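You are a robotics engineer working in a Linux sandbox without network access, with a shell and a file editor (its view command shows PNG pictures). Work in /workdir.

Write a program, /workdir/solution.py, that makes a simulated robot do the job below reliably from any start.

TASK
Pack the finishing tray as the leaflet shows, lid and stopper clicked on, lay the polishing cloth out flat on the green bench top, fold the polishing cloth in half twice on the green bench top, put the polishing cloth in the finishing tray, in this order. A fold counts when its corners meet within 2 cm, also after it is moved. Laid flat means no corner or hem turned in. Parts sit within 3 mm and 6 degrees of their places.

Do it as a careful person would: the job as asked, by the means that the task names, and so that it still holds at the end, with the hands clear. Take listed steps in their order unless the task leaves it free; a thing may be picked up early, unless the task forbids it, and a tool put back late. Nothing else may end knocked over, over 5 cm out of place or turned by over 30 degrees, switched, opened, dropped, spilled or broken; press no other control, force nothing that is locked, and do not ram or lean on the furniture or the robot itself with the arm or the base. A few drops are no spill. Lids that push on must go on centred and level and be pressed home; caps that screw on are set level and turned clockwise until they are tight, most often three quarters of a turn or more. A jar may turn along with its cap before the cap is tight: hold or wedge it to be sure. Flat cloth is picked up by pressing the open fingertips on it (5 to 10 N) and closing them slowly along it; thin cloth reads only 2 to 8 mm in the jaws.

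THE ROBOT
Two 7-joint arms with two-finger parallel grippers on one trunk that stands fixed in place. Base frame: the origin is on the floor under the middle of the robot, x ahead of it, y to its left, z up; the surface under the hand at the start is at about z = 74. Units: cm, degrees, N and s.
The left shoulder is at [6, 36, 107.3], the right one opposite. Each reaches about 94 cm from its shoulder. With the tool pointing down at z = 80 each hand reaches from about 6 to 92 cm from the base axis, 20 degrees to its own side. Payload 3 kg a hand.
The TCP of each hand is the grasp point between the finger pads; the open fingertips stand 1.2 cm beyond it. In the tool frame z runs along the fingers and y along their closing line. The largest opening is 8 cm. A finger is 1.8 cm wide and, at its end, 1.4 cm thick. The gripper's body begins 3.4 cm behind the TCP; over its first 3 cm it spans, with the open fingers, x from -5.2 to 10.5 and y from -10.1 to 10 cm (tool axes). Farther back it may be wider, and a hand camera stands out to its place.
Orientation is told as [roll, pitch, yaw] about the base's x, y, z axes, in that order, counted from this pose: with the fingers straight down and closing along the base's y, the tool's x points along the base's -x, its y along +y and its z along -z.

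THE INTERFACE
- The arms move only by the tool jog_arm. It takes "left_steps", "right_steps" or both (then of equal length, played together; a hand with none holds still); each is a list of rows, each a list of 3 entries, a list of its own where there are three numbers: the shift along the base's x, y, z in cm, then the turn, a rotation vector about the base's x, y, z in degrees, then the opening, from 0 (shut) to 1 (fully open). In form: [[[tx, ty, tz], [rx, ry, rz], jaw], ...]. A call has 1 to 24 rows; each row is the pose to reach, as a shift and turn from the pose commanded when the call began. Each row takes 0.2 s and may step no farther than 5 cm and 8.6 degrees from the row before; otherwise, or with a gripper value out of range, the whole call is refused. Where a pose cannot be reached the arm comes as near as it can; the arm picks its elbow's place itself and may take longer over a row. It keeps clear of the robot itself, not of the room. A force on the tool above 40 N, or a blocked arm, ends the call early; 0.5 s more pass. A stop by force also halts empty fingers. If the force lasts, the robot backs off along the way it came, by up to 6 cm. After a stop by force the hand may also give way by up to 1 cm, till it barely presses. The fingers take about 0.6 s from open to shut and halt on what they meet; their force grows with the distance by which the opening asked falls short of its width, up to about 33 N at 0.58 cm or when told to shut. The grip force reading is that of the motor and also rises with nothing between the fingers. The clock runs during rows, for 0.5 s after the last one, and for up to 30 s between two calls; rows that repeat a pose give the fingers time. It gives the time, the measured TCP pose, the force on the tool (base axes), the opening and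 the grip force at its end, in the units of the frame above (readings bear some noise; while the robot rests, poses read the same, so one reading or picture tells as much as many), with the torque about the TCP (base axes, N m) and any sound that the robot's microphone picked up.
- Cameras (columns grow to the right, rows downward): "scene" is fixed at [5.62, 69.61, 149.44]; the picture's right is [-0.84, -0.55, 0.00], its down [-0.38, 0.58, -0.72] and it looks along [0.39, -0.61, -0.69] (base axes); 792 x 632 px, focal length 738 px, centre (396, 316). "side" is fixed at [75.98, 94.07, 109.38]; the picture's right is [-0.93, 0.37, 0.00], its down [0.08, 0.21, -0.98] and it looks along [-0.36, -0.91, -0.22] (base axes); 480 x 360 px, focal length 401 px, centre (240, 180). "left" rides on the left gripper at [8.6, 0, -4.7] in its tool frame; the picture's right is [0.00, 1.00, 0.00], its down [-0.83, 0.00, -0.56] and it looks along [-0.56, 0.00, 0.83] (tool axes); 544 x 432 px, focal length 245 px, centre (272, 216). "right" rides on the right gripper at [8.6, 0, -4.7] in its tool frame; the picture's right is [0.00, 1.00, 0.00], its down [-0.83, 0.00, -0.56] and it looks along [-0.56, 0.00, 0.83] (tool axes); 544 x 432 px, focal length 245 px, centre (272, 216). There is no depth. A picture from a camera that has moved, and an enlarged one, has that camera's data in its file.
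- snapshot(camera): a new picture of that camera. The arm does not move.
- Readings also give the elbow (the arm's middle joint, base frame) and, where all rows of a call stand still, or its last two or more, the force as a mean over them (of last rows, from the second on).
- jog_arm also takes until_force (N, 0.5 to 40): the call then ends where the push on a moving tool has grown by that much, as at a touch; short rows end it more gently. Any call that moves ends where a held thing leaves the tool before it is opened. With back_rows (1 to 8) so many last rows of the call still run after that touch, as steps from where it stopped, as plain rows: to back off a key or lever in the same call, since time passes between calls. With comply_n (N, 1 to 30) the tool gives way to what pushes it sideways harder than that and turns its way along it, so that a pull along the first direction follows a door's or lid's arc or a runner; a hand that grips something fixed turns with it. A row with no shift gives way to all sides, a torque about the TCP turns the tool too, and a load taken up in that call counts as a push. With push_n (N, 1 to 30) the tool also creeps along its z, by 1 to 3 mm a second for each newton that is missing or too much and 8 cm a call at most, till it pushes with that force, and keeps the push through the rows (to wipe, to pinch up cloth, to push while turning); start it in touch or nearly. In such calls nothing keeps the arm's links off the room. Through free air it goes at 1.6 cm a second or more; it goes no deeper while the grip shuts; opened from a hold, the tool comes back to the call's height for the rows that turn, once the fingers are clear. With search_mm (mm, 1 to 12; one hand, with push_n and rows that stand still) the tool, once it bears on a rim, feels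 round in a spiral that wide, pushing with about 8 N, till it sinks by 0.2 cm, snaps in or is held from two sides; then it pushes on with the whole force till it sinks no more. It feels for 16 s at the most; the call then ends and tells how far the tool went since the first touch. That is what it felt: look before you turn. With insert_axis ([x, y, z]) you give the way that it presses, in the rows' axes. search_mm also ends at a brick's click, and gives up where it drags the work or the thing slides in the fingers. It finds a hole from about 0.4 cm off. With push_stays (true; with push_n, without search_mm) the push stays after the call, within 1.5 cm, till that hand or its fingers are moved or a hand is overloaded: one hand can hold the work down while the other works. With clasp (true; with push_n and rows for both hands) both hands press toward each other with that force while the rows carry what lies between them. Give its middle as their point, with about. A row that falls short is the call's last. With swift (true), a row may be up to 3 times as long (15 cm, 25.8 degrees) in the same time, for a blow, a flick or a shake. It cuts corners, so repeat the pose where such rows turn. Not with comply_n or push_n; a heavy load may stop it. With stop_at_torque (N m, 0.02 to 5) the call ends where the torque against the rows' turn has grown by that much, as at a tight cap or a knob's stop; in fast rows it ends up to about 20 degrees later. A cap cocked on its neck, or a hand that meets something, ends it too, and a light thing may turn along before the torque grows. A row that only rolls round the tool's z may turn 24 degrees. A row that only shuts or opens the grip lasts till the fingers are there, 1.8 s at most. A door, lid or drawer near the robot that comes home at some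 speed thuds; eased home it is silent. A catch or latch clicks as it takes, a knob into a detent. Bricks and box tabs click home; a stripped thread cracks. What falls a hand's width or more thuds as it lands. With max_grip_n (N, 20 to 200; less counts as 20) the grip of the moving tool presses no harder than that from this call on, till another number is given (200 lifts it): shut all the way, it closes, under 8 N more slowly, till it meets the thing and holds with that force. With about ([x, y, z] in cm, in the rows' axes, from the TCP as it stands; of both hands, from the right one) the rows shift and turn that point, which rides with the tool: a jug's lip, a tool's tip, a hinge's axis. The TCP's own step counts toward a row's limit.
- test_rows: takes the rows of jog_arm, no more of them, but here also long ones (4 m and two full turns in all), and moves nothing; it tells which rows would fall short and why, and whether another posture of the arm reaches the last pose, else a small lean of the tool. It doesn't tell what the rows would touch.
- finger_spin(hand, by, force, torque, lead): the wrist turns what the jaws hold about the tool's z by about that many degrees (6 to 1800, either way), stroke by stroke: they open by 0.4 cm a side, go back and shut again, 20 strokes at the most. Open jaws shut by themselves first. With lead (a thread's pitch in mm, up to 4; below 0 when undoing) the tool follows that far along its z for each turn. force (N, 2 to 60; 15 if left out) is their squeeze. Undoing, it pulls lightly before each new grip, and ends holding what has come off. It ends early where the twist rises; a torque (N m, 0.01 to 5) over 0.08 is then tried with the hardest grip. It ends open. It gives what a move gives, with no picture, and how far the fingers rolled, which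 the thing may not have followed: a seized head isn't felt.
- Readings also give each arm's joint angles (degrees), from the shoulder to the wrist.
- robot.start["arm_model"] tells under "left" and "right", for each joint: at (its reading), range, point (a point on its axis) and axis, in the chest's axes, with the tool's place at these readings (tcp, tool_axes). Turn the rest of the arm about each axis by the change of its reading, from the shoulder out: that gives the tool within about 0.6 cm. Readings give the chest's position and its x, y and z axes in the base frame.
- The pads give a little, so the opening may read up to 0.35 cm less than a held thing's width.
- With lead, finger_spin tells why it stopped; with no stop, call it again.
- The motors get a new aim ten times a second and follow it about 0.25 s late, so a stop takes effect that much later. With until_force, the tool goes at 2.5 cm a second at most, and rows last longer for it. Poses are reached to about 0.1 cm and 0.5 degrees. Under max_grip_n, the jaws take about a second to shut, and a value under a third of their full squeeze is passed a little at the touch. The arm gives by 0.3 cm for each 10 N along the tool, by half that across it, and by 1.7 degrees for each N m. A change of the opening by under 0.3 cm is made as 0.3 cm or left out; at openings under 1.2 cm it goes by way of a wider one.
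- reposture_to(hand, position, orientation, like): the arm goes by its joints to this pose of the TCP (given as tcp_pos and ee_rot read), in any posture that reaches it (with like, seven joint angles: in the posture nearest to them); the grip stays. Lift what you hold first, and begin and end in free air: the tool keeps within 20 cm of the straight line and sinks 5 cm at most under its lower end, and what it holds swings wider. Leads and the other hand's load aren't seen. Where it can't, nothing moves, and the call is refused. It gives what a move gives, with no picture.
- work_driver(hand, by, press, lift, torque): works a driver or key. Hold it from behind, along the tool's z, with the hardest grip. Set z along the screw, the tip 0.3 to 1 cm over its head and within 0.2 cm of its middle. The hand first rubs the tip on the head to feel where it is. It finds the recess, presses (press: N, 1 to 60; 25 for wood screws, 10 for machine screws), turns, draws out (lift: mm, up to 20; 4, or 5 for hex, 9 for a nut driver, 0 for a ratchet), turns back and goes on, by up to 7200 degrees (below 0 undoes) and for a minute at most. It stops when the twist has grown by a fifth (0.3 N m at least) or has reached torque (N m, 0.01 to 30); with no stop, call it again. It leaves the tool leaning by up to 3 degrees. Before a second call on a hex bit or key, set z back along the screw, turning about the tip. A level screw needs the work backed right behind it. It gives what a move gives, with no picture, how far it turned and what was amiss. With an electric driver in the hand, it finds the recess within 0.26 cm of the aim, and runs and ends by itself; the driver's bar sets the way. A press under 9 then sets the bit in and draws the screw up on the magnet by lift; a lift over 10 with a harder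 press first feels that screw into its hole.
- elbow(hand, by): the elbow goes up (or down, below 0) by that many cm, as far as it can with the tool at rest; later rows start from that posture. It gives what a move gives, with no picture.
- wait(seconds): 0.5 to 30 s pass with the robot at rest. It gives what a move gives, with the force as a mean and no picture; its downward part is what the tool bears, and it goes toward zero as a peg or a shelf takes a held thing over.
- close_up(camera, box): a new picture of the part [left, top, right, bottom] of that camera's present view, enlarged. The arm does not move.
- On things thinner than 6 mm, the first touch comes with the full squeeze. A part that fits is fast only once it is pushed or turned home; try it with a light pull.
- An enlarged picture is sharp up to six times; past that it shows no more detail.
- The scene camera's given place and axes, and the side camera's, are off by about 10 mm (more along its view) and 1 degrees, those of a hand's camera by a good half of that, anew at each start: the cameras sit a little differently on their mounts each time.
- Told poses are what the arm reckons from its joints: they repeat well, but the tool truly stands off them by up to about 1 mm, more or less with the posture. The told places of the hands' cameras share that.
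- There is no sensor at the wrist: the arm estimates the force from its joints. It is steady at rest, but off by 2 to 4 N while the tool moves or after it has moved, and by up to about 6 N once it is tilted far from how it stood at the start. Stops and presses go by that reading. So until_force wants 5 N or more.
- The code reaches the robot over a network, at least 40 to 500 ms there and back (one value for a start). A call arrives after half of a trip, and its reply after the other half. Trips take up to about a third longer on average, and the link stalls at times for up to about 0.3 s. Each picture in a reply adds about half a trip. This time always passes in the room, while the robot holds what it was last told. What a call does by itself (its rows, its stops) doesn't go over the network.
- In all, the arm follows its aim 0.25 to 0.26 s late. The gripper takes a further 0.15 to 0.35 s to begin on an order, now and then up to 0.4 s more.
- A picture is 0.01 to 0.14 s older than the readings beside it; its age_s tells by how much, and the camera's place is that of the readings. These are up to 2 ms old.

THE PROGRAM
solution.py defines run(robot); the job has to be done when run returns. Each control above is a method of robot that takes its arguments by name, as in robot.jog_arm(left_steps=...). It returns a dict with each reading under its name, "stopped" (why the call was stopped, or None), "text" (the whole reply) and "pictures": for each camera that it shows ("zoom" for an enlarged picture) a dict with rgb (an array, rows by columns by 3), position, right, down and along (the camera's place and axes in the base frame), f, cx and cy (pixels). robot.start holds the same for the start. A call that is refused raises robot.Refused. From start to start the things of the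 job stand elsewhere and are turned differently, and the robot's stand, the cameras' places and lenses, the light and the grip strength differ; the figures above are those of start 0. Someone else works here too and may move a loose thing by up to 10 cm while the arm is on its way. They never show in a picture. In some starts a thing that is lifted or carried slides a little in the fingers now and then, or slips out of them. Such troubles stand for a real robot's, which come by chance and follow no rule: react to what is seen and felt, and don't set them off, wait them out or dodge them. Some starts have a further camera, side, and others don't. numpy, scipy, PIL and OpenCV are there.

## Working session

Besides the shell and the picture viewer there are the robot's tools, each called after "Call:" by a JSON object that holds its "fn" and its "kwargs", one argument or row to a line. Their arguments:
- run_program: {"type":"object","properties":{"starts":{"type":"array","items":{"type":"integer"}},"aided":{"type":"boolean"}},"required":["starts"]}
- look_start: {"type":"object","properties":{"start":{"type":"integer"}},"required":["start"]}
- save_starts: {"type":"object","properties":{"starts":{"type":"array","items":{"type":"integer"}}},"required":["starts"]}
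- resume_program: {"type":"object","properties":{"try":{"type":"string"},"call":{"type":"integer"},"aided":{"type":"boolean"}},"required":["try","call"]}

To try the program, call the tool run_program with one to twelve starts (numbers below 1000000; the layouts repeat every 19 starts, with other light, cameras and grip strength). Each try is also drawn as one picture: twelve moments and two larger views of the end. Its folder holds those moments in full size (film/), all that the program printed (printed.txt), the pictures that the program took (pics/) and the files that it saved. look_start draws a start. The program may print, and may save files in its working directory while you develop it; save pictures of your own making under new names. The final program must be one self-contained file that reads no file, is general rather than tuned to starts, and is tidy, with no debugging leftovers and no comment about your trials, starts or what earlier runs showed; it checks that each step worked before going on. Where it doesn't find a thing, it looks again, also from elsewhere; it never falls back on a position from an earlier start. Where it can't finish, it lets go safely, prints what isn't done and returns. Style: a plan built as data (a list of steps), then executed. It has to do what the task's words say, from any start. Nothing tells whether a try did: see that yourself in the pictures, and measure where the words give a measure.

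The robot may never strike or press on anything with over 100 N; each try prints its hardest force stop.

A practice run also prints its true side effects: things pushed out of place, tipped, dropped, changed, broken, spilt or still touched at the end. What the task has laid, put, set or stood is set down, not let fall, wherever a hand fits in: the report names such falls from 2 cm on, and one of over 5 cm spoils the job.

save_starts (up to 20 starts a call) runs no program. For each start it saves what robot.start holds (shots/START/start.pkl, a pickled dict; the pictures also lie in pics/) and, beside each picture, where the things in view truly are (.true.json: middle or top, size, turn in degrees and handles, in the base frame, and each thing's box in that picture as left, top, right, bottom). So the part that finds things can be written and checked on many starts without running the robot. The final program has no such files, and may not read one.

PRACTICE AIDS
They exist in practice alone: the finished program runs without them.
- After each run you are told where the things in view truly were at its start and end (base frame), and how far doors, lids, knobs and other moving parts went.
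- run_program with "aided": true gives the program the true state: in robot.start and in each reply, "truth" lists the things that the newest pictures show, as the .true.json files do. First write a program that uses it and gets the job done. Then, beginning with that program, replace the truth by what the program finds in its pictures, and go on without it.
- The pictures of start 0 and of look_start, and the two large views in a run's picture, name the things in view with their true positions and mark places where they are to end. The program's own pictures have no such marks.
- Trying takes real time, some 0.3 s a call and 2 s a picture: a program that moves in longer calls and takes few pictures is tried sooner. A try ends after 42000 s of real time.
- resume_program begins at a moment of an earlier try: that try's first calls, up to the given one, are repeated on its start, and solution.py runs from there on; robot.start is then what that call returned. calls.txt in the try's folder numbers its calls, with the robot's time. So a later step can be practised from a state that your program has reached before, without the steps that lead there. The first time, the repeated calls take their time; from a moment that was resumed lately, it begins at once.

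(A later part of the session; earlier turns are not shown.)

```bash
cd /workdir && cat exp/common.py build.sh lg.sh last.sh sheet.py; ls exp runs; echo; cat exp/e2.py exp/c5.py exp/c10.py exp/c12.py exp/c14.py; nproc; free -g
```

```text
import pickle, time, os
def truth(rig, name, key="centre"):
    for t in rig.last_truth[::-1]:
        if t["name"] == name and key in t: return t
_call = Rig.call
def _logged(self, name, **a):
    t0 = time.time()
    r = _call(self, name, **a)
    self.n = getattr(self, "n", 0) + 1
    if "truth" in r:
        self.last_truth = getattr(self, "last_truth", list(self.robot.start.get("truth", []))) 
        keep = {(t["name"], "top" in t): t for t in self.last_truth + r["truth"]}
        self.last_truth = list(keep.values())
    if name not in ("snapshot", "close_up", "test_rows"):
        hs = [h for h in HANDS if h + "_steps" in a or a.get("hand") == h] or HANDS
        extra = {k: v for k, v in r.items() if not k.startswith(("left_", "right_", "chest", "left joints", "right joints")) and k not in ("text", "truth", "pictures", "time_s", "stopped")}
        log("#%d %s t=%.0f (%.0fs)" % (self.n, name.replace("jog_arm", ""), r.get("time_s", 0), time.time() - t0),
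              *["%s %s %s w%.2f F%s e%.0f" % (h[0], r[h + "_tcp_pos"], [round(v) for v in r[h + "_ee_rot"]], r[h + "_grip_width"], r[h + "_wrist_force"], lean(self, h)) for h in hs],
              (r["stopped"] or "")[:40], {k[:25]: v for k, v in extra.items() if not k.startswith("stopped")} or "")
    return r
Rig.call = _logged
def lean(rig, h):
    wrist = rig.pos(h) - 20.7 * rig.axes(h)[:, 2] - SHOULDER[h]
    return SIDE[h] * (np.array(rig.state[h + "_elbow"]) - SHOULDER[h])[:2] @ across(unit(wrist[:2]))
def tidy_elbows(rig):
    for h in HANDS:
        if lean(rig, h) < -3: rig.call("elbow", hand=h, by=20)
def dump(name, obj):
    pickle.dump(obj, open(name + ".pkl", "wb"))
def raw(view):
    return dict(rgb=view.rgb, f=view.f, cx=view.centre[0] + .5, cy=view.centre[1] + .5, position=view.told_pos,
                right=view.told_axes[:, 0], down=view.told_axes[:, 1], along=view.told_axes[:, 2])
_logf = open("log.txt", "a")
def log(*a):
    print(*a, file=_logf, flush=True)
def resume(robot, folder):
    S = pickle.load(open("/workdir/runs/%s/site.pkl" % folder, "rb"))
    r = robot.wait(seconds=0.5)
    r["pictures"] = {h: dict(f=S["lens"][h]["f"], cx=S["lens"][h]["centre"][0], cy=S["lens"][h]["centre"][1]) for h in HANDS}
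    robot.start = r
    rig = Rig(robot); rig.last_truth = r.get("truth", []); rig.n = 1
    for h in HANDS:
        if rig.width(h) < 1.5: rig.jaw[h] = 0.0
    rig.correction, rig.gain = S["corr"], S["gain"]; rig.cams = ["side"]
    site = Workplace(rig); site.bench, site.leaflet, site.tray = S["bench"], S["leaflet"], Place(*S["tray"])
    for p in (TIN, BOTTLE, BLOCK): site.places[p.name] = Place(site.tray.point(POCKETS[p.name], POCKET_FLOOR), 90)
    dump("site", S)
    return rig, site
def corners(rig, tag="", cam="scene"):
    if cam: rig.look(cam)
    t = truth(rig, "polishing cloth")
    if t is None: return None
    log("CLOTH", tag, t["own_corners"], "open", t["lies_open"], "top", t["top_z"])
    return np.array(t["own_corners"])
def shot(rig, view, tag, low=(20, -35), high=(85, 45)):
    g = Grid(low, high, 0.125); im = view.sample(view.rgb, g.points(74.2)).copy()
    t = truth(rig, "polishing cloth")
    if t:
        for k, p in enumerate(t["own_corners"]):
            q = g.cells(view.on_plane(view.project(p), 74.2)).astype(int)
            cv2.circle(im, (int(q[1]), int(q[0])), 4, (255, 0, 0), 1); cv2.putText(im, str(k), (int(q[1]) + 5, int(q[0])), 0, 0.5, (255, 0, 0), 1)
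        tag += " %.2f" % t["lies_open"]
    cv2.putText(im, tag, (5, 18), 0, 0.6, (255, 255, 255), 2)
    rig.shots = getattr(rig, "shots", 0) + 1
    cv2.imwrite("shot_%02d.png" % rig.shots, im[:, :, ::-1])
def draw(rig, view, o, tag, marks=()):
    g = Grid(o.centre - 24, o.centre + 24, 0.1); im = view.sample(view.rgb, g.points(74.1)).copy()
    P = lambda p: tuple(int(v) for v in g.cells(p)[::-1])
    for p, r in zip(o.edge, o.raised): cv2.circle(im, P(p), 1, (0, 255, 255) if r < 0.35 else (255, 0, 255), -1)
    A = o.angles()
    Q = o.corners()
    for i in o.tips(): cv2.putText(im, "%.0f" % A[i] + ("/%.1f" % Q[i] if i in Q else ""), P(o.edge[i]), 0, 0.5, (255, 255, 255), 1)
    t = truth(rig, "polishing cloth")
    if t:
        for k, p in enumerate(t["own_corners"]):
            cv2.circle(im, P(np.array(p)), 5, (255, 0, 0), 1 if p[2] < 74.4 else 2); cv2.putText(im, str(k), P(np.array(p) + [1.5, 0.6, 0]), 0, 0.5, (255, 0, 0), 1)
        tag += " %.2f" % t["lies_open"]
    for p in marks: cv2.drawMarker(im, P(np.array(p)), (0, 0, 255), 0, 14, 2)
    cv2.putText(im, tag + " A%.0f" % o.area, (5, 18), 0, 0.6, (255, 255, 255), 2)
    rig.shots = getattr(rig, "shots", 0) + 1
    cv2.imwrite("shot_%02d.png" % rig.shots, im[:, :, ::-1])

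def note(rig, views, o, tag):
    corners(rig, tag, cam=None); log("calls", rig.n)
    rig.looks = getattr(rig, "looks", 0) + 1
    dump("look_%02d" % rig.looks, dict(views=[(raw(v), rig.correction[h]) for v, h in zip(views, HANDS * 2)], truth=truth(rig, "polishing cloth")))
    draw(rig, views[0], o, "%d %s" % (rig.looks, tag)); rig.last_o = o
def mark(rig, pts):
    f = "shot_%02d.png" % rig.shots; im = cv2.imread(f); g = Grid(rig.last_o.centre - 24, rig.last_o.centre + 24, 0.1)
    for p in pts: cv2.drawMarker(im, tuple(int(v) for v in g.cells(p)[::-1]), (255, 0, 0), 0, 14, 2)
    cv2.imwrite(f, im)
def iron(ch, h, corner, way, inside, pitch=0, force=5.0, hover=None):
    rig = ch.rig
    way = unit(way); n = across(way); n = n if n @ (ch.where - corner) > 0 else -n
    p0 = corner - 7.5 * way + inside * n
    yaw = wrap(bearing(way) - 90, 180)
    ax = tool(yaw, pitch); z = BENCH_Z + 0.1 + tip_height(ax)
    rig.follow({h: [(at(p0, 95), ax, 0.0), (at(p0, z + 1.2), None, None)]}, step=3.5)
    if hover is None:
        rig.move(h, at(p0, z - 0.5), step=0.25, until_force=5.0)
        rows = [[[0, 0, 0], [0, 0, 0], 0.0]] * 3 + [[[*(way * w / 2), 0], [0, 0, 0], float(w / 8)] for w in np.linspace(0, 8, 17)[1:]]
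        rig.call("jog_arm", **{h + "_steps": rows + rows[-1:]}, push_n=force); rig.jaw[h] = 1.0
    else:
        rig.move(h, at(p0, z + hover)); rig.move(h, at(p0 + 9.5 * way, z + hover), step=0.7)
    rig.move(h, rig.pos(h) + UP * 20)
def variant():
    f = "/workdir/variant.txt"; k = int(open(f).read()); open(f, "w").write(str(k + 1)); return k
def zoom_at(rig, h, point, radius):
    local = (point - rig.pos(h)) @ rig.axes(h) - CAMERA_IN_TOOL; lens = rig.robot_lens[h]
    depth = local @ CAMERA_AXES[:, 2]; mid = lens["centre"] + lens["f"] * (local @ CAMERA_AXES[:, :2]) / depth
    half = np.minimum(lens["f"] * radius / depth * np.array([1.26, 1.0]), lens["centre"]); mid = np.clip(mid, half, 2 * lens["centre"] - half)
    return rig.zoom(h, [*(mid - half), *(mid + half)])
def keep(rig, view, tag=""):
    im = view.rgb.copy(); t = truth(rig, "polishing cloth")
    for k, p in enumerate(t["own_corners"] if t else []):
        q = view.project(p).astype(int); cv2.circle(im, (int(q[0]), int(q[1])), 6, (255, 0, 0), 2); cv2.putText(im, str(k), (int(q[0]) + 8, int(q[1])), 0, 0.8, (255, 0, 0), 2)
    cv2.putText(im, tag, (5, 28), 0, 0.9, (255, 255, 255), 2)
    rig.shots = getattr(rig, "shots", 0) + 1
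    cv2.imwrite("shot_%02d.png" % rig.shots, cv2.resize(im, (544, 432), interpolation=cv2.INTER_AREA)[:, :, ::-1])
def crease(ch, poses, way, start, end, w, tag):
    rig = ch.rig
    print(tag, ch.pinch(poses, w), [rig.width(h) for h in poses]); corners(rig, "held", "side")
    P = {h: poses[h][0] for h in poses}; way = at(way, 0)
    rig.follow({h: [(P[h] + start * way + UP * 15.5, None, None)] for h in poses}, step=1.5)
    rig.call("wait", seconds=1.0); corners(rig, "hang", "side")
    keep(rig, rig.zoom("side", [120, 110, 340, 285]), "hang")
    prof = [(0.12, 12), (0.38, 8.5), (0.65, 4.5), (0.9, 1.5), (1, 0.8)]
    rig.follow({h: [(P[h] + (start + s * (end - start)) * way + UP * z, None, None) for s, z in prof] for h in poses}, step=1.5)
    corners(rig, "end", "side")
    ch.release(list(poses), opening=4.0)
    return ch.look(tag)
def rel(rig, tag, cam="side"):
    rig.look(cam); t = truth(rig, "polishing cloth"); C = np.array(t["own_corners"])
    D = sorted(np.linalg.norm(a - b) for i, a in enumerate(C) for b in C[:i])
    print(tag, " ".join("%.1f,%.1f,%.1f" % (c[0], c[1], c[2] - 74) for c in C), "| pairs %.1f %.1f" % tuple(D[:2]) if D[-1] > 15 else "| spread %.1f" % D[-1], "top %.1f" % (t["top_z"] - 74))
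def crease(ch, poses, way, start, end, w, tag):
    rig = ch.rig
    ok = ch.pinch(poses, w); rel(rig, "held %s" % [rig.width(h) for h in poses])
    P = {h: poses[h][0] for h in poses}; way = at(way, 0)
    rig.follow({h: [(P[h] + start * way + UP * 15.5, None, None)] for h in poses}, step=2.0)
    rel(rig, "hang")
    keep(rig, rig.zoom("side", [120, 110, 340, 285]), tag + " hang")
    prof = [(3, 12), (7, 8.5), (11, 4.5), (15, 1.5), (end - start, 0.8)]
    rig.follow({h: [(P[h] + (start + s) * way + UP * z, None, None) for s, z in prof] for h in poses}, step=2.0)
    rel(rig, "end")
    ch.release(list(poses), opening=4.0)
    rel(rig, "free")
    keep(rig, rig.zoom("side", [120, 110, 340, 285]), tag + " free")
#!/bin/bash
# usage: build.sh [experiment file]
cd /workdir
cat src/[a-y]_*.py > solution.py
if [ -n "$1" ]; then cat exp/common.py "$1" >> solution.py; else cat src/z_*.py >> solution.py; fi
python3 -m py_compile solution.py && wc -l solution.py
#!/bin/bash
# usage: lg.sh run  -> short log
grep -E "CLOTH|^[a-z]|reach|held|stops" /workdir/runs/$1/log.txt | grep -v elbow | cut -c1-${2:-220}
#!/bin/bash
# usage: last.sh COLS WIDTH [all] -> short log and sheet of the newest run
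r=$(ls /workdir/runs | tail -1); echo $r
if [ -n "$3" ]; then cut -c1-230 /workdir/runs/$r/log.txt; else /workdir/lg.sh $r; fi
cd /workdir; python3 sheet.py $1 $2 $r
from dev import *
n=int(sys.argv[1]); w=int(sys.argv[2])
fs=[f for a in sys.argv[3:] for f in sorted(glob.glob(a if '.png' in a else f'runs/{a}/shot_*.png'))]
ims=[cv2.imread(f)[:,:,::-1] for f in fs]
save('a',tile([cv2.resize(i,(w,int(w*i.shape[0]/i.shape[1])),interpolation=cv2.INTER_AREA) for i in ims],n))
exp:
c1.py
c10.py
c11.py
c12.py
c13.py
c14.py
c2.py
c3.py
c4.py
c5.py
c6.py
c7.py
c8.py
c9.py
common.py
e1.py
e2.py

runs:
002_start2
003_start0
003_start10
003_start11
003_start2
004_start10
004_start12
004_start16
004_start2
005_start16
005_start2
006_start0
006_start10
006_start13
006_start14
006_start2
006_start7
007_start0
008_start0
009_start0
010_start0
011_start0
012_start0
013_start0
014_start0
015_start0
016_start0
017_start0
018_start0
019_start0
020_start0
021_start0
022_start0
023_start0
024_start0
025_start0
026_start0
027_start0
028_start0
029_start0
030_start0
031_start0
032_start0
033_start0
034_start0
035_start0
036_start0
037_start0

def run(robot):
    rig = Rig(robot); rig.last_truth = robot.start.get("truth", [])
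    site = Workplace(rig); site.survey()
    pk = Packer(site)
    for f, a in [(pk.seat, (TIN,)), (pk.cap, (LID, TIN, 3.15)), (pk.seat, (BOTTLE,)), (pk.cap, (STOPPER, BOTTLE, 7.0)), (pk.seat, (BLOCK,))]:
        for _ in range(3):
            try:
                f(*a); break
            except Slipped as e:
                print(e, a[0].name); site.places.pop(a[0].name, None)
            except Trouble as e:
                print(e); break
    views = site.overview()
    dump("site", dict(corr=rig.correction, gain=rig.gain, bench=site.bench, leaflet=site.leaflet, tray=(site.tray.foot, site.tray.yaw), n=rig.n, lens=rig.robot_lens))
    print("calls", rig.n)
def run(robot):
    rig, site = resume(robot, "006_start0")
    ch = ClothHands(site)
    ch.spread(2)
def run(robot):
    k = variant()
    rig, site = resume(robot, "006_start0")
    ch = ClothHands(site); ch.where = np.array([47., 0])
    o = ch.look("before")
    Q = o.corners(); ij = sorted(Q, key=lambda i: -Q[i] - o.edge[i][0] / 50)[:2]
    if k == 1:
        spots = [(o.edge[a] + 4.1 * o.inward(a), o.inward(a), 0) for a in ij]; w = 4.6
    else:
        along, w = [(4.2, 4.0), None, (6.2, 8.0)][k]
        spots = [(*o.hem_spot(a, o.edge[b], along, 1.1), 0) for a, b in (ij, ij[::-1])]
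    poses = ch.pinch_pair(*spots)
    print(ch.pinch(poses, w), [(np.round(p, 1), round(yaw_of(h, a))) for h, (p, a) in poses.items()]); rel(rig, "held")
    gap = ch.hang(); print("gap", gap)
    keep(rig, zoom_at(rig, "right", rig.pos("right"), 5), "v%d hang" % k)
    start, end = ch.front - 5, ch.back - (5 if k != 1 else 7)
    ch.lay(gap - 3, [(start, 32), (start + 8, 24), (start + 18, 14), (start + 27, 5)] ) if False else None
    ch.lay(gap, [(start, 32), (start + 8, 24), (start + 18, 14), (start + 27, 5), (end - 2, 3.5)])
    P = {h: rig.pos(h) for h in HANDS}
    if k != 1:
        rig.follow({h: [(at(P[h] + [1, -2.0 * SIDE[h], 0], 75.8), None, None), (at(P[h] + [2, 0, 0], 75.8), None, None)] for h in HANDS}, step=0.7)
    else:
        rig.follow({h: [(at(P[h] + [2, 0, 0], 75.8), None, None)] for h in HANDS}, step=0.7)
    keep(rig, zoom_at(rig, "right", rig.pos("right"), 5), "down"); rel(rig, "down")
    for h in HANDS:
        rig.move(h, at(rig.pos(h), BENCH_Z - 0.4 + tip_height(rig.axes(h))), step=0.25, until_force=5.0)
    jaws = np.linspace(0, min(1, (w + 1.0) / FULL_OPEN), 7)
    rig.follow({h: [(rig.pos(h) - UP * 0.1, None, j) for j in (*jaws, jaws[-1])] + [(rig.pos(h) + UP * 8, None, None)] for h in HANDS}, step=1.5)
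    rel(rig, "free")
    ch.look("v%d" % k); print(rig.n)
def run(robot):
    k = variant(); w1, w2 = [(4.3, 7.0), (6.5, 8.0)][k]
    rig, site = resume(robot, "006_start0")
    ch = Folder(site); ch.where = np.array([45., 0])
    o = ch.look("before")
    ch.fold_once(o, w1)
    o = ch.look("fold1"); rel(rig, "fold1 #%d" % rig.n)
    ch.fold_again(o, w2)
    o = ch.look("fold2"); rel(rig, "fold2 #%d" % rig.n)
    ch.stow(o)
def run(robot):
    k = variant(); w2 = [4.3, 5.6, 8.0][k]
    rig, site = resume(robot, "006_start0")
    ch = Folder(site); ch.where = np.array([45., 0])
    o = ch.look("fold1")
    ch.fold_again(o, w2)
    keep(rig, rig.zoom("side", [150, 170, 290, 282]), "w%s" % w2)
    rel(rig, "fold2 #%d" % rig.n)
2
               total        used        free      shared  buff/cache   available
Mem:               3           0           3           0           0           3
Swap:              0           0           0
```

View /workdir/start0/pics/000_scene.png

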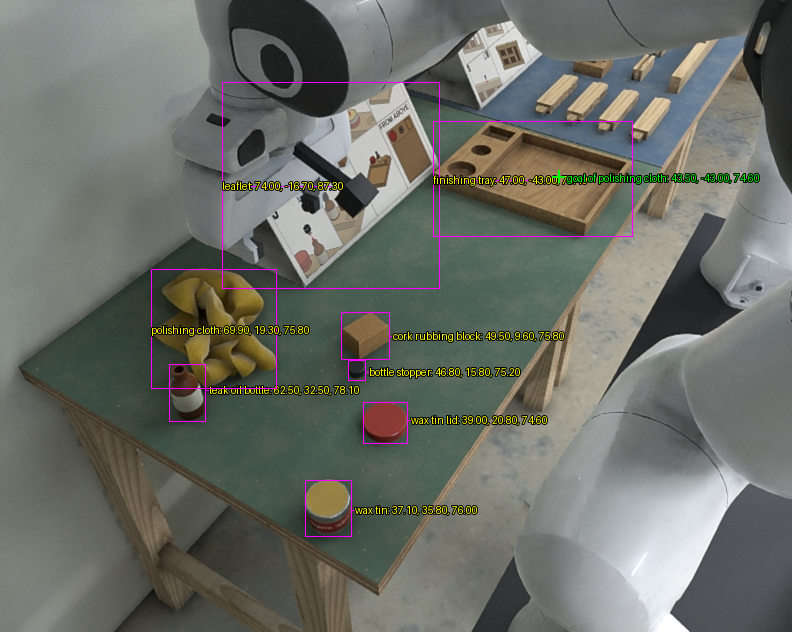

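```bash
cd /workdir && ls runs/006_start2 runs/006_start2/pics | head -80; cat runs/006_start2/printed.txt | head -40; cat dev.py; ls shots; cat shots/0/pics/*scene*.true.json 2>/dev/null | head -120
```

```text
runs/006_start2:
calls.txt
film
film.png
log.txt
pics
printed.txt
site.pkl
solution.py

runs/006_start2/pics:
000_left.json
000_left.png
000_right.json
000_right.png
000_scene.json
000_scene.png
000_side.json
000_side.png
003_left.json
003_left.png
004_right.json
004_right.png
007_left.json
007_left.png
008_right.json
008_right.png
011_left.json
011_left.png
012_right.json
012_right.png
014_left.json
014_left.png
015_right.json
015_right.png
017_left.json
017_left.png
018_right.json
018_right.png
021_left.json
021_left.png
022_right.json
022_right.png
024_left.json
024_left.png
025_right.json
025_right.png
028_left.json
028_left.png
029_right.json
029_right.png
034_left.json
034_left.png
035_right.json
035_right.png
037_left.json
037_left.png
038_right.json
038_right.png
042_zoom.json
042_zoom.png
044_zoom.json
044_zoom.png
048_zoom.json
048_zoom.png
059_zoom.json
059_zoom.png
061_zoom.json
061_zoom.png
065_zoom.json
065_zoom.png
067_right.json
067_right.png
068_zoom.json
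068_zoom.png
078_zoom.json
078_zoom.png
080_zoom.json
080_zoom.png
083_zoom.json
the right hand lost its load bottle stopper
the bottle stopper is not in sight
calls 179
import glob, pickle, json, sys, os
_src = "".join(open(f).read() for f in sorted(glob.glob('/workdir/src/[a-y]_*.py')))
open('/tmp/lib.py','w').write(_src); sys.path.insert(0,'/tmp'); from lib import *
np.set_printoptions(precision=2, suppress=True, linewidth=160)
def save(name, im): cv2.imwrite('/workdir/v/%s.png' % name, im[:, :, ::-1] if im.ndim == 3 else im)
def tile(ims, n, size=None):
    ims = [np.dstack([i]*3) if i.ndim == 2 else i for i in ims]
    if size: ims = [cv2.resize(i, size, interpolation=cv2.INTER_AREA) for i in ims]
    H = max(i.shape[0] for i in ims); W = max(i.shape[1] for i in ims)
    ims = [np.pad(i, ((0, H - i.shape[0]), (0, W - i.shape[1]), (0, 0))) for i in ims]
    while len(ims) % n: ims.append(ims[0] * 0)
    return np.vstack([np.hstack(ims[k:k + n]) for k in range(0, len(ims), n)])
def loadpic(path):
    p = json.load(open(path.replace('.png', '.json'))); p['rgb'] = cv2.imread(path)[:, :, ::-1].copy(); return p
0
1
10
11
12
13
14
15
16
17
18
2
3
4
5
6
7
8
9
{"time_s": 0.0, "things": [{"name": "wax tin", "centre": [37.1, 35.8, 76.0], "size": [5.2, 5.2, 4.0], "yaw": -122.0, "tilt": 0, "foot_top_z": [74.0, 78.0], "box": [305, 480, 351, 536]}, {"name": "teak oil bottle", "centre": [62.5, 32.5, 78.1], "size": [3.7, 3.7, 8.2], "yaw": 125.0, "tilt": 0, "foot_top_z": [74.0, 82.2], "box": [169, 364, 205, 421]}, {"name": "cork rubbing block", "centre": [49.5, 9.6, 75.8], "size": [4.0, 5.6, 3.6], "yaw": -16.0, "tilt": 0, "foot_top_z": [74.0, 77.6], "box": [341, 312, 389, 359]}, {"name": "wax tin lid", "centre": [39.0, 20.8, 74.6], "size": [5.8, 5.8, 1.3], "yaw": 173.0, "tilt": 0, "foot_top_z":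 [74.0, 75.3], "box": [363, 402, 407, 443]}, {"name": "bottle stopper", "centre": [46.8, 15.8, 75.2], "size": [2.4, 2.4, 2.4], "yaw": 102.0, "tilt": 0, "foot_top_z": [74.0, 76.4], "box": [348, 360, 365, 380]}, {"name": "polishing cloth", "centre": [69.9, 19.3, 75.8], "corners": [[81.7, 17.9, 76.4], [63.4, 29.5, 77.0], [57.7, 20.6, 74.1], [81.2, 11.0, 74.1]], "top_z": 80.2, "own_corners": [[64.9, 27.5, 74.2], [57.7, 20.6, 74.1], [79.7, 15.6, 74.1], [72.0, 25.3, 74.1]], "lies_open": 0.27, "box": [151, 269, 276, 388]}, {"name": "green bench top", "top": [58.5, -10.0, 74.0], "size": [97.6, 60.0], "yaw": -90.0}, {"name": "finishing tray", "top": [43.5, -43.0, 74.6], "size": [21.4, 21.4], "yaw": -90.0}, {"name": "leaflet", "centre": [74.0, -16.7, 87.3], "size": [42.0, 19.3, 26.5], "yaw": -91.0, "tilt": 0, "foot_top_z": [74.0, 100.5], "box": [222, 82, 439, 288]}, {"name": "finishing tray", "centre": [47.0, -43.0, 75.4], "size": [23.0, 30.0, 2.8], "yaw": -90.0, "tilt": 0, "foot_top_z": [74.0, 76.8], "box": [433, 121, 632, 236]}]}
```

```bash
cd /workdir && grep -n "" runs/006_start2/log.txt | sed -n '75,135p' | cut -c1-250
```

```text
75:#114  t=221 (5s) r [67.17, -28.21, 85.75] [0.0, 0.0, 0.0] w3.40 F[-0.7, -0.3, 0.1]  
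76:#117  t=223 (2s) r [62.91, -28.66, 82.92] [0.0, -0.1, -1.0] w3.40 F[-0.1, -0.2, -0.4]  
77:#118  t=224 (1s) r [62.96, -28.81, 82.8] [0.3, 0.4, -1.5] w3.40 F[-0.2, 0.1, -1.7]  
78:#119  t=225 (1s) r [62.9, -28.65, 82.89] [-0.4, 0.2, -1.0] w3.40 F[0.4, 0.0, -1.6]  
79:#120  t=228 (4s) r [62.99, -28.72, 80.66] [0.0, 0.0, -1.0] w3.40 F[0.4, 1.0, -0.5] stopped in row 9 (right hand): the force on the tool changed by as much as  
80:#121  t=229 (1s) r [62.99, -28.72, 80.66] [0.0, 0.0, -1.0] w5.11 F[0.3, 1.1, -0.5]  
81:#122  t=230 (1s) r [62.94, -28.76, 89.61] [0.0, 0.0, -1.0] w5.11 F[0.7, 0.8, -1.5]  
82:teak oil bottle short 0.0
83:#123  t=234 (3s) r [49.55, 17.9, 85.53] [0.1, -0.2, 31.8] w4.51 F[1.0, -0.4, -1.3]  
84:#125  t=236 (1s) r [46.35, 15.95, 79.11] [-0.2, 0.2, 32.2] w4.51 F[-1.5, 0.5, 0.8]  
85:#127  t=238 (1s) r [46.17, 15.92, 76.29] [0.1, -0.2, 32.3] w4.51 F[1.3, 0.9, -1.1]  
86:#128  t=239 (1s) r [46.17, 15.93, 76.3] [0.1, -0.2, 32.3] w2.29 F[1.6, 1.0, -1.2]  
87:#130  t=241 (2s) r [50.27, 7.09, 87.18] [0.5, -0.1, 25.7] w0.00 F[-0.2, 1.3, -1.3] stopped in row 8 (right hand): the held thing left the tool; the commanded  {'heard': 'thud'}
88:#131  t=243 (1s) l [43.99, 47.97, 115.97] [0.1, -0.1, -0.4] w5.07 F[1.7, 0.3, -0.4] r [50.27, 7.07, 103.99] [0.4, -0.1, 25.7] w0.00 F[-0.2, 0.6, -0.4]  
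89:#132  t=245 (2s) l [51.98, 26.94, 112.01] [0.0, -4.8, 0.2] w7.99 F[1.4, -1.2, 0.2] r [51.94, -26.95, 112.07] [0.3, -4.9, 0.2] w7.96 F[-1.1, 2.7, -0.3]  
90:#135  t=247 (1s) l [46.04, 27.03, 111.99] [0.0, 27.6, -0.2] w7.99 F[0.3, -1.0, 0.6] r [46.11, -27.07, 111.93] [-0.3, 28.1, -0.1] w7.96 F[-2.2, 1.3, -3.0]  
91:#138  t=250 (2s) r [43.93, -47.97, 116.03] [0.2, -0.1, -0.2] w7.96 F[-0.4, -0.3, -0.5]  
92:#139  t=254 (2s) l [65.55, 20.58, 86.58] [-0.2, 0.2, 0.0] w7.70 F[-0.8, -0.6, 1.7]  
93:#141  t=257 (2s) l [63.53, 17.18, 86.61] [-0.2, 0.0, -59.9] w7.70 F[0.2, -3.4, -0.3]  
94:#143  t=259 (1s) l [61.51, 20.59, 80.35] [0.2, -0.2, -59.9] w7.70 F[-0.7, 0.0, 0.7]  
95:#145  t=260 (1s) l [61.59, 20.55, 89.3] [0.2, -0.2, -59.9] w7.70 F[-0.2, -0.3, 0.6]  
96:#146  t=261 (1s) l [61.55, 20.62, 103.93] [0.1, -0.2, -59.9] w7.70 F[0.7, -1.0, -0.8] r [43.98, -47.97, 116.01] [0.2, 0.0, -0.2] w7.96 F[-0.3, -0.4, -1.7]  
97:#147  t=264 (2s) l [51.98, 26.92, 112.0] [0.0, -5.2, 0.6] w7.99 F[0.7, -1.4, -0.1] r [51.97, -27.01, 111.97] [-0.3, -5.1, 0.1] w7.96 F[-0.5, -0.4, -0.3]  
98:#150  t=266 (1s) l [46.06, 27.09, 112.07] [-0.2, 28.1, -0.5] w7.99 F[2.0, -1.8, -1.2] r [46.03, -27.01, 112.04] [-0.1, 27.9, -0.1] w7.96 F[1.0, 0.6, -1.3]  
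99:#153  t=269 (2s) l [43.98, 47.96, 115.91] [0.1, 0.3, 0.0] w7.99 F[-1.2, -0.9, -1.4]  
100:#154  t=273 (3s) r [58.26, 18.2, 86.59] [0.3, 0.0, 0.3] w7.66 F[0.1, 2.4, -1.7]  
101:#156  t=278 (2s) r [52.3, 21.91, 86.57] [-0.3, 0.1, 115.4] w7.66 F[1.9, 1.0, -1.2]  
102:#158  t=280 (1s) r [54.16, 18.41, 80.38] [0.0, -0.3, 115.2] w7.66 F[1.1, 0.9, -1.6]  
103:#160  t=282 (1s) r [53.98, 18.29, 77.64] [0.1, 0.3, 115.5] w7.66 F[-1.6, 1.1, 0.7]  
104:#161  t=284 (2s) r [54.09, 18.34, 77.71] [0.1, 0.3, 115.5] w5.51 F[-1.3, 1.1, -0.2]  
105:#163  t=287 (3s) r [57.89, -4.03, 88.63] [0.5, 0.1, 103.8] w5.51 F[0.3, 0.5, -2.0]  
106:#164  t=290 (3s) r [62.79, -32.19, 85.78] [0.1, 0.3, 88.6] w5.51 F[0.5, 1.9, 0.3]  
107:#167  t=292 (2s) r [62.87, -36.02, 81.08] [0.1, 0.3, 88.7] w5.51 F[1.6, 0.2, -0.8]  
108:#168  t=293 (1s) r [62.8, -36.15, 81.19] [0.2, 0.3, 88.2] w5.51 F[1.7, 0.0, -0.9]  
109:#169  t=294 (1s) r [62.81, -36.14, 81.07] [0.2, 0.3, 88.2] w5.51 F[1.4, -0.1, -0.9]  
110:#170  t=296 (3s) r [62.83, -36.03, 78.87] [0.2, 0.3, 88.7] w5.51 F[-0.5, -0.4, 0.0] stopped in row 9 (right hand): the force on the tool changed by as much as  
111:#171  t=297 (1s) r [62.83, -36.04, 78.87] [0.2, 0.3, 88.7] w6.99 F[-0.6, -0.4, -0.2]  
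112:#172  t=299 (1s) r [62.82, -36.07, 87.91] [0.2, 0.3, 88.7] w6.99 F[0.4, 0.3, -2.2]  
113:cork rubbing block short -0.04
114:#173  t=301 (1s) l [43.98, 47.93, 115.95] [0.1, 0.2, 0.0] w7.99 F[-0.2, -1.9, -1.4] r [62.82, -36.05, 104.03] [0.2, 0.3, 88.7] w6.99 F[1.1, -1.3, -1.0]  
115:#174  t=304 (2s) l [51.98, 27.02, 112.0] [-0.1, -4.9, 0.1] w7.99 F[-0.6, -0.9, 1.1] r [51.99, -27.01, 111.92] [-0.2, -5.2, -0.2] w7.99 F[0.8, 0.9, -1.0]  
116:#177  t=306 (1s) l [45.96, 26.98, 112.09] [-0.1, 27.9, -0.3] w7.99 F[-1.2, -1.0, 1.8] r [46.02, -27.04, 112.07] [0.0, 27.9, 0.3] w7.99 F[0.8, 0.2, -1.3]  
```

```bash
cd /workdir && cat runs/006_start14/printed.txt; grep -n "" runs/006_start14/log.txt | tail -52 | cut -c1-330
```

```text
calls 193
73:#117  t=213 (1s) l [56.16, 24.12, 79.15] [0.2, -14.9, -3.2] w4.45 F[-0.6, -1.6, -0.1]  {'stops so far': '1, the hardest at 46 N'}
74:#119  t=215 (1s) l [56.16, 24.15, 76.52] [0.0, -15.4, -3.7] w4.45 F[1.2, -2.2, -0.8]  {'stops so far': '1, the hardest at 46 N'}
75:#120  t=217 (2s) l [56.16, 24.15, 76.53] [0.0, -15.4, -3.7] w2.30 F[1.5, -2.2, -0.7]  {'stops so far': '1, the hardest at 46 N'}
76:#122  t=221 (4s) l [47.97, -4.03, 78.08] [-0.1, -15.2, -19.7] w2.30 F[1.3, -0.5, -0.1]  {'stops so far': '1, the hardest at 46 N'}
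77:#123  t=223 (3s) l [48.02, -3.99, 76.53] [-0.1, -15.2, -20.2] w2.30 F[1.5, -0.9, 1.5] stopped in row 7 (left hand): the force on the tool changed by as much as w {'stops so far': '1, the hardest at 46 N'}
78:#124  t=224 (1s) l [48.02, -3.98, 76.53] [-0.1, -15.2, -20.2] w3.78 F[2.1, -1.3, 0.4]  {'stops so far': '1, the hardest at 46 N'}
79:#125  t=226 (1s) l [48.06, -3.97, 85.53] [-0.1, -15.1, -20.2] w3.78 F[-0.4, -0.1, -0.5]  {'stops so far': '1, the hardest at 46 N'}
80:#126  t=229 (2s) l [45.96, 22.07, 101.98] [-0.8, -7.8, -10.1] w3.78 F[0.8, -0.7, -0.3]  {'stops so far': '1, the hardest at 46 N'}
81:#127  t=232 (2s) l [43.94, 48.06, 115.98] [0.1, -0.6, 0.1] w3.78 F[0.8, -1.4, 0.0]  {'stops so far': '1, the hardest at 46 N'}
82:#128  t=237 (3s) r [51.56, -2.16, 85.47] [0.0, 0.0, 27.2] w4.41 F[1.2, -2.1, -1.1]  {'stops so far': '1, the hardest at 46 N'}
83:#130  t=239 (1s) r [48.6, -4.61, 79.1] [0.0, 0.0, 27.2] w4.41 F[-0.4, -1.2, 0.6]  {'stops so far': '1, the hardest at 46 N'}
84:#132  t=241 (1s) r [48.64, -4.54, 88.15] [0.0, 0.0, 27.2] w4.41 F[-0.5, -0.7, -0.7]  {'stops so far': '1, the hardest at 46 N'}
85:#133  t=242 (1s) l [43.97, 48.0, 115.94] [0.2, -0.5, 0.1] w3.78 F[0.4, -0.4, -0.4] r [48.7, -4.56, 103.99] [0.0, 0.0, 27.2] w4.41 F[-0.4, -2.6, 0.9]  {'stops so far': '1, the hardest at 46 N'}
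86:#134  t=245 (2s) l [52.0, 27.04, 112.02] [0.1, -4.7, 0.1] w8.00 F[0.7, 1.2, -0.7] r [51.99, -27.01, 112.0] [0.2, -4.9, 0.2] w8.00 F[-1.0, -1.1, 1.6]  {'stops so far': '1, the hardest at 46 N'}
87:#137  t=247 (1s) l [46.08, 26.97, 112.04] [-0.4, 27.9, -0.3] w8.00 F[2.4, 0.4, -0.3] r [45.98, -26.96, 111.94] [-0.1, 27.9, 0.0] w8.00 F[-1.1, -2.5, -0.6]  {'stops so far': '1, the hardest at 46 N'}
88:#140  t=251 (2s) l [43.83, 47.97, 116.03] [0.0, 0.1, 0.3] w8.00 F[1.1, -0.3, -0.6]  {'stops so far': '1, the hardest at 46 N'}
89:#141  t=254 (2s) r [52.11, -3.25, 85.43] [-0.1, -0.1, 26.1] w4.41 F[-1.8, -1.6, 1.4]  {'stops so far': '1, the hardest at 46 N'}
90:#143  t=257 (1s) r [48.65, -4.59, 79.15] [-0.1, -0.2, 26.1] w4.41 F[-1.1, -1.1, -0.4]  {'stops so far': '1, the hardest at 46 N'}
91:#145  t=258 (1s) r [48.7, -4.6, 88.07] [-0.1, -0.2, 26.1] w4.41 F[0.4, 0.1, -0.3]  {'stops so far': '1, the hardest at 46 N'}
92:#146  t=260 (1s) l [43.9, 47.98, 115.99] [0.0, 0.1, 0.3] w8.00 F[1.6, -1.4, -0.6] r [48.69, -4.65, 104.05] [-0.1, -0.2, 26.1] w4.41 F[0.1, -1.2, -0.6]  {'stops so far': '1, the hardest at 46 N'}
93:#147  t=263 (2s) l [52.0, 27.13, 112.02] [0.0, -5.0, 0.0] w8.00 F[-0.2, 0.1, -1.2] r [52.01, -27.01, 111.93] [0.0, -4.8, 0.3] w8.00 F[-1.6, -1.8, 1.1]  {'stops so far': '1, the hardest at 46 N'}
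94:#150  t=266 (2s) l [45.98, 26.86, 111.93] [0.0, 28.0, 0.0] w8.00 F[3.1, 0.8, -1.3] r [46.06, -26.92, 112.06] [0.0, 27.9, -0.2] w8.00 F[0.7, -0.8, -1.2]  {'stops so far': '1, the hardest at 46 N'}
95:#153  t=270 (2s) l [43.94, 48.04, 116.04] [0.1, -0.2, -0.3] w8.00 F[0.6, -0.6, -0.4]  {'stops so far': '1, the hardest at 46 N'}
96:#154  t=273 (2s) r [52.08, -3.22, 85.51] [0.0, 0.1, 26.1] w4.41 F[-0.7, -1.5, 0.8]  {'stops so far': '1, the hardest at 46 N'}
97:#156  t=275 (1s) r [48.63, -4.61, 79.09] [0.0, 0.1, 26.0] w4.41 F[1.2, -1.3, 2.7]  {'stops so far': '1, the hardest at 46 N'}
98:#158  t=277 (1s) r [48.54, -4.66, 76.23] [0.0, 0.1, 26.1] w4.41 F[0.1, -1.9, 0.1]  {'stops so far': '1, the hardest at 46 N'}
99:#159  t=284 (5s) r [48.54, -4.67, 76.24] [0.0, 0.1, 26.1] w2.54 F[0.0, -1.9, 0.1]  {'stops so far': '1, the hardest at 46 N'}
100:#161  t=287 (3s) r [58.79, -21.82, 87.16] [0.1, -0.1, 14.3] w2.54 F[-0.2, -1.5, -1.1]  {'stops so far': '1, the hardest at 46 N'}
101:#162  t=290 (3s) r [71.83, -43.93, 92.39] [0.0, -0.1, -1.4] w2.54 F[-0.6, -2.4, 0.7]  {'stops so far': '1, the hardest at 46 N'}
102:teak oil bottle Place(foot=array([ 67.8810442 , -43.91152044,  75.2       ]), yaw=np.float64(-1.3384369828947962), score=np.float64(0.41441763794120395)) Place(foot=array([ 67.8416856 , -43.86633094,  75.2       ]), yaw=np.float64(-1.3384369828947962), score=0.0)
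103:#165  t=293 (2s) r [67.83, -43.89, 86.24] [0.2, 0.1, -1.4] w2.54 F[-1.7, -0.9, 1.7]  {'stops so far': '1, the hardest at 46 N'}
104:#166  t=294 (2s) r [67.79, -43.9, 85.52] [0.2, 0.2, -1.4] w2.54 F[0.4, -2.5, 1.3] stopped in row 6 (right hand): the force on the tool changed by as much as  {'stops so far': '1, the hardest at 46 N'}
105:#167  t=312 (25s) r [67.25, -43.91, 85.44] [-0.6, 0.0, -1.3] w2.46 F[-0.1, -0.4, 7.5]  {'the right tool went since': [-0.69, 0.03, 0.01], 'stops so far': '1, the hardest at 46 N'}
106:bottle stopper short 1.0
107:#168  t=314 (2s) r [67.25, -43.9, 85.46] [-0.6, 0.0, -1.3] w3.74 F[-2.0, -0.9, 1.7]  {'heard': 'thud', 'stops so far': '1, the hardest at 46 N'}
108:#169  t=315 (1s) r [67.06, -44.0, 89.0] [-0.9, 0.5, -1.3] w3.74 F[1.0, -2.8, -0.4]  {'stops so far': '1, the hardest at 46 N'}
109:#170  t=319 (3s) r [51.22, 14.8, 86.59] [0.4, 0.1, 0.2] w7.57 F[-2.1, -0.7, -0.5]  {'stops so far': '1, the hardest at 46 N'}
110:#172  t=321 (1s) r [47.32, 14.4, 80.31] [-0.2, -0.2, -6.2] w7.57 F[-2.8, -2.0, -0.3]  {'stops so far': '1, the hardest at 46 N'}
111:#174  t=324 (1s) r [47.21, 14.38, 77.78] [-0.2, -0.2, -6.1] w7.57 F[-1.2, -0.3, 0.5]  {'stops so far': '1, the hardest at 46 N'}
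112:#175  t=326 (2s) r [47.21, 14.38, 77.79] [-0.2, -0.2, -6.1] w5.54 F[-1.3, -0.4, 0.5]  {'stops so far': '1, the hardest at 46 N'}
113:#177  t=330 (4s) r [56.42, -13.67, 89.89] [-0.1, 0.1, 36.7] w5.54 F[-0.5, -0.4, 0.1]  {'stops so far': '1, the hardest at 46 N'}
114:#178  t=334 (4s) r [67.7, -47.29, 85.8] [-0.3, 0.1, 88.2] w5.54 F[-1.0, -0.5, 0.2]  {'stops so far': '1, the hardest at 46 N'}
115:#181  t=336 (2s) r [67.71, -51.28, 81.17] [0.0, -0.2, 88.3] w5.54 F[-0.4, -1.3, 1.8]  {'stops so far': '1, the hardest at 46 N'}
116:#182  t=337 (1s) r [67.7, -51.27, 81.15] [0.0, -0.2, 88.3] w5.54 F[-0.5, -1.2, 1.3]  {'stops so far': '1, the hardest at 46 N'}
117:#183  t=338 (1s) r [67.68, -51.27, 81.26] [0.0, -0.2, 87.8] w5.54 F[-0.5, -1.9, 1.0]  {'stops so far': '1, the hardest at 46 N'}
118:#184  t=341 (3s) r [67.65, -51.3, 79.0] [-0.4, -0.1, 87.8] w5.54 F[-0.5, -2.5, -0.7] stopped in row 9 (right hand): the force on the tool changed by as much as  {'stops so far': '1, the hardest at 46 N'}
119:#185  t=342 (1s) r [67.65, -51.3, 79.0] [-0.4, -0.1, 87.8] w7.02 F[-0.5, -2.5, -0.4]  {'stops so far': '1, the hardest at 46 N'}
120:#186  t=344 (1s) r [67.62, -51.3, 88.0] [-0.4, -0.1, 87.8] w7.02 F[0.5, -0.9, 0.0]  {'stops so far': '1, the hardest at 46 N'}
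121:cork rubbing block short 0.01
122:#187  t=346 (1s) l [43.94, 48.02, 115.99] [0.1, -0.2, -0.3] w8.00 F[0.6, 0.0, -0.2] r [67.54, -51.27, 104.02] [-0.4, 0.0, 87.8] w7.02 F[-0.5, -2.0, 1.1]  {'stops so far': '1, the hardest at 46 N'}
123:#188  t=349 (2s) l [52.05, 26.96, 111.99] [0.2, -4.9, 0.0] w8.00 F[2.7, -0.6, -1.0] r [52.09, -27.05, 111.95] [-0.5, -5.5, -0.1] w7.84 F[-0.2, -1.6, 0.9]  {'stops so far': '1, the hardest at 46 N'}
124:#191  t=351 (1s) l [46.02, 27.05, 112.03] [0.0, 27.7, 0.2] w8.00 F[2.0, -1.2, -0.1] r [45.95, -27.02, 112.07] [0.4, 28.0, 0.1] w7.84 F[-1.5, -0.1, -0.3]  {'stops so far': '1, the hardest at 46 N'}
```

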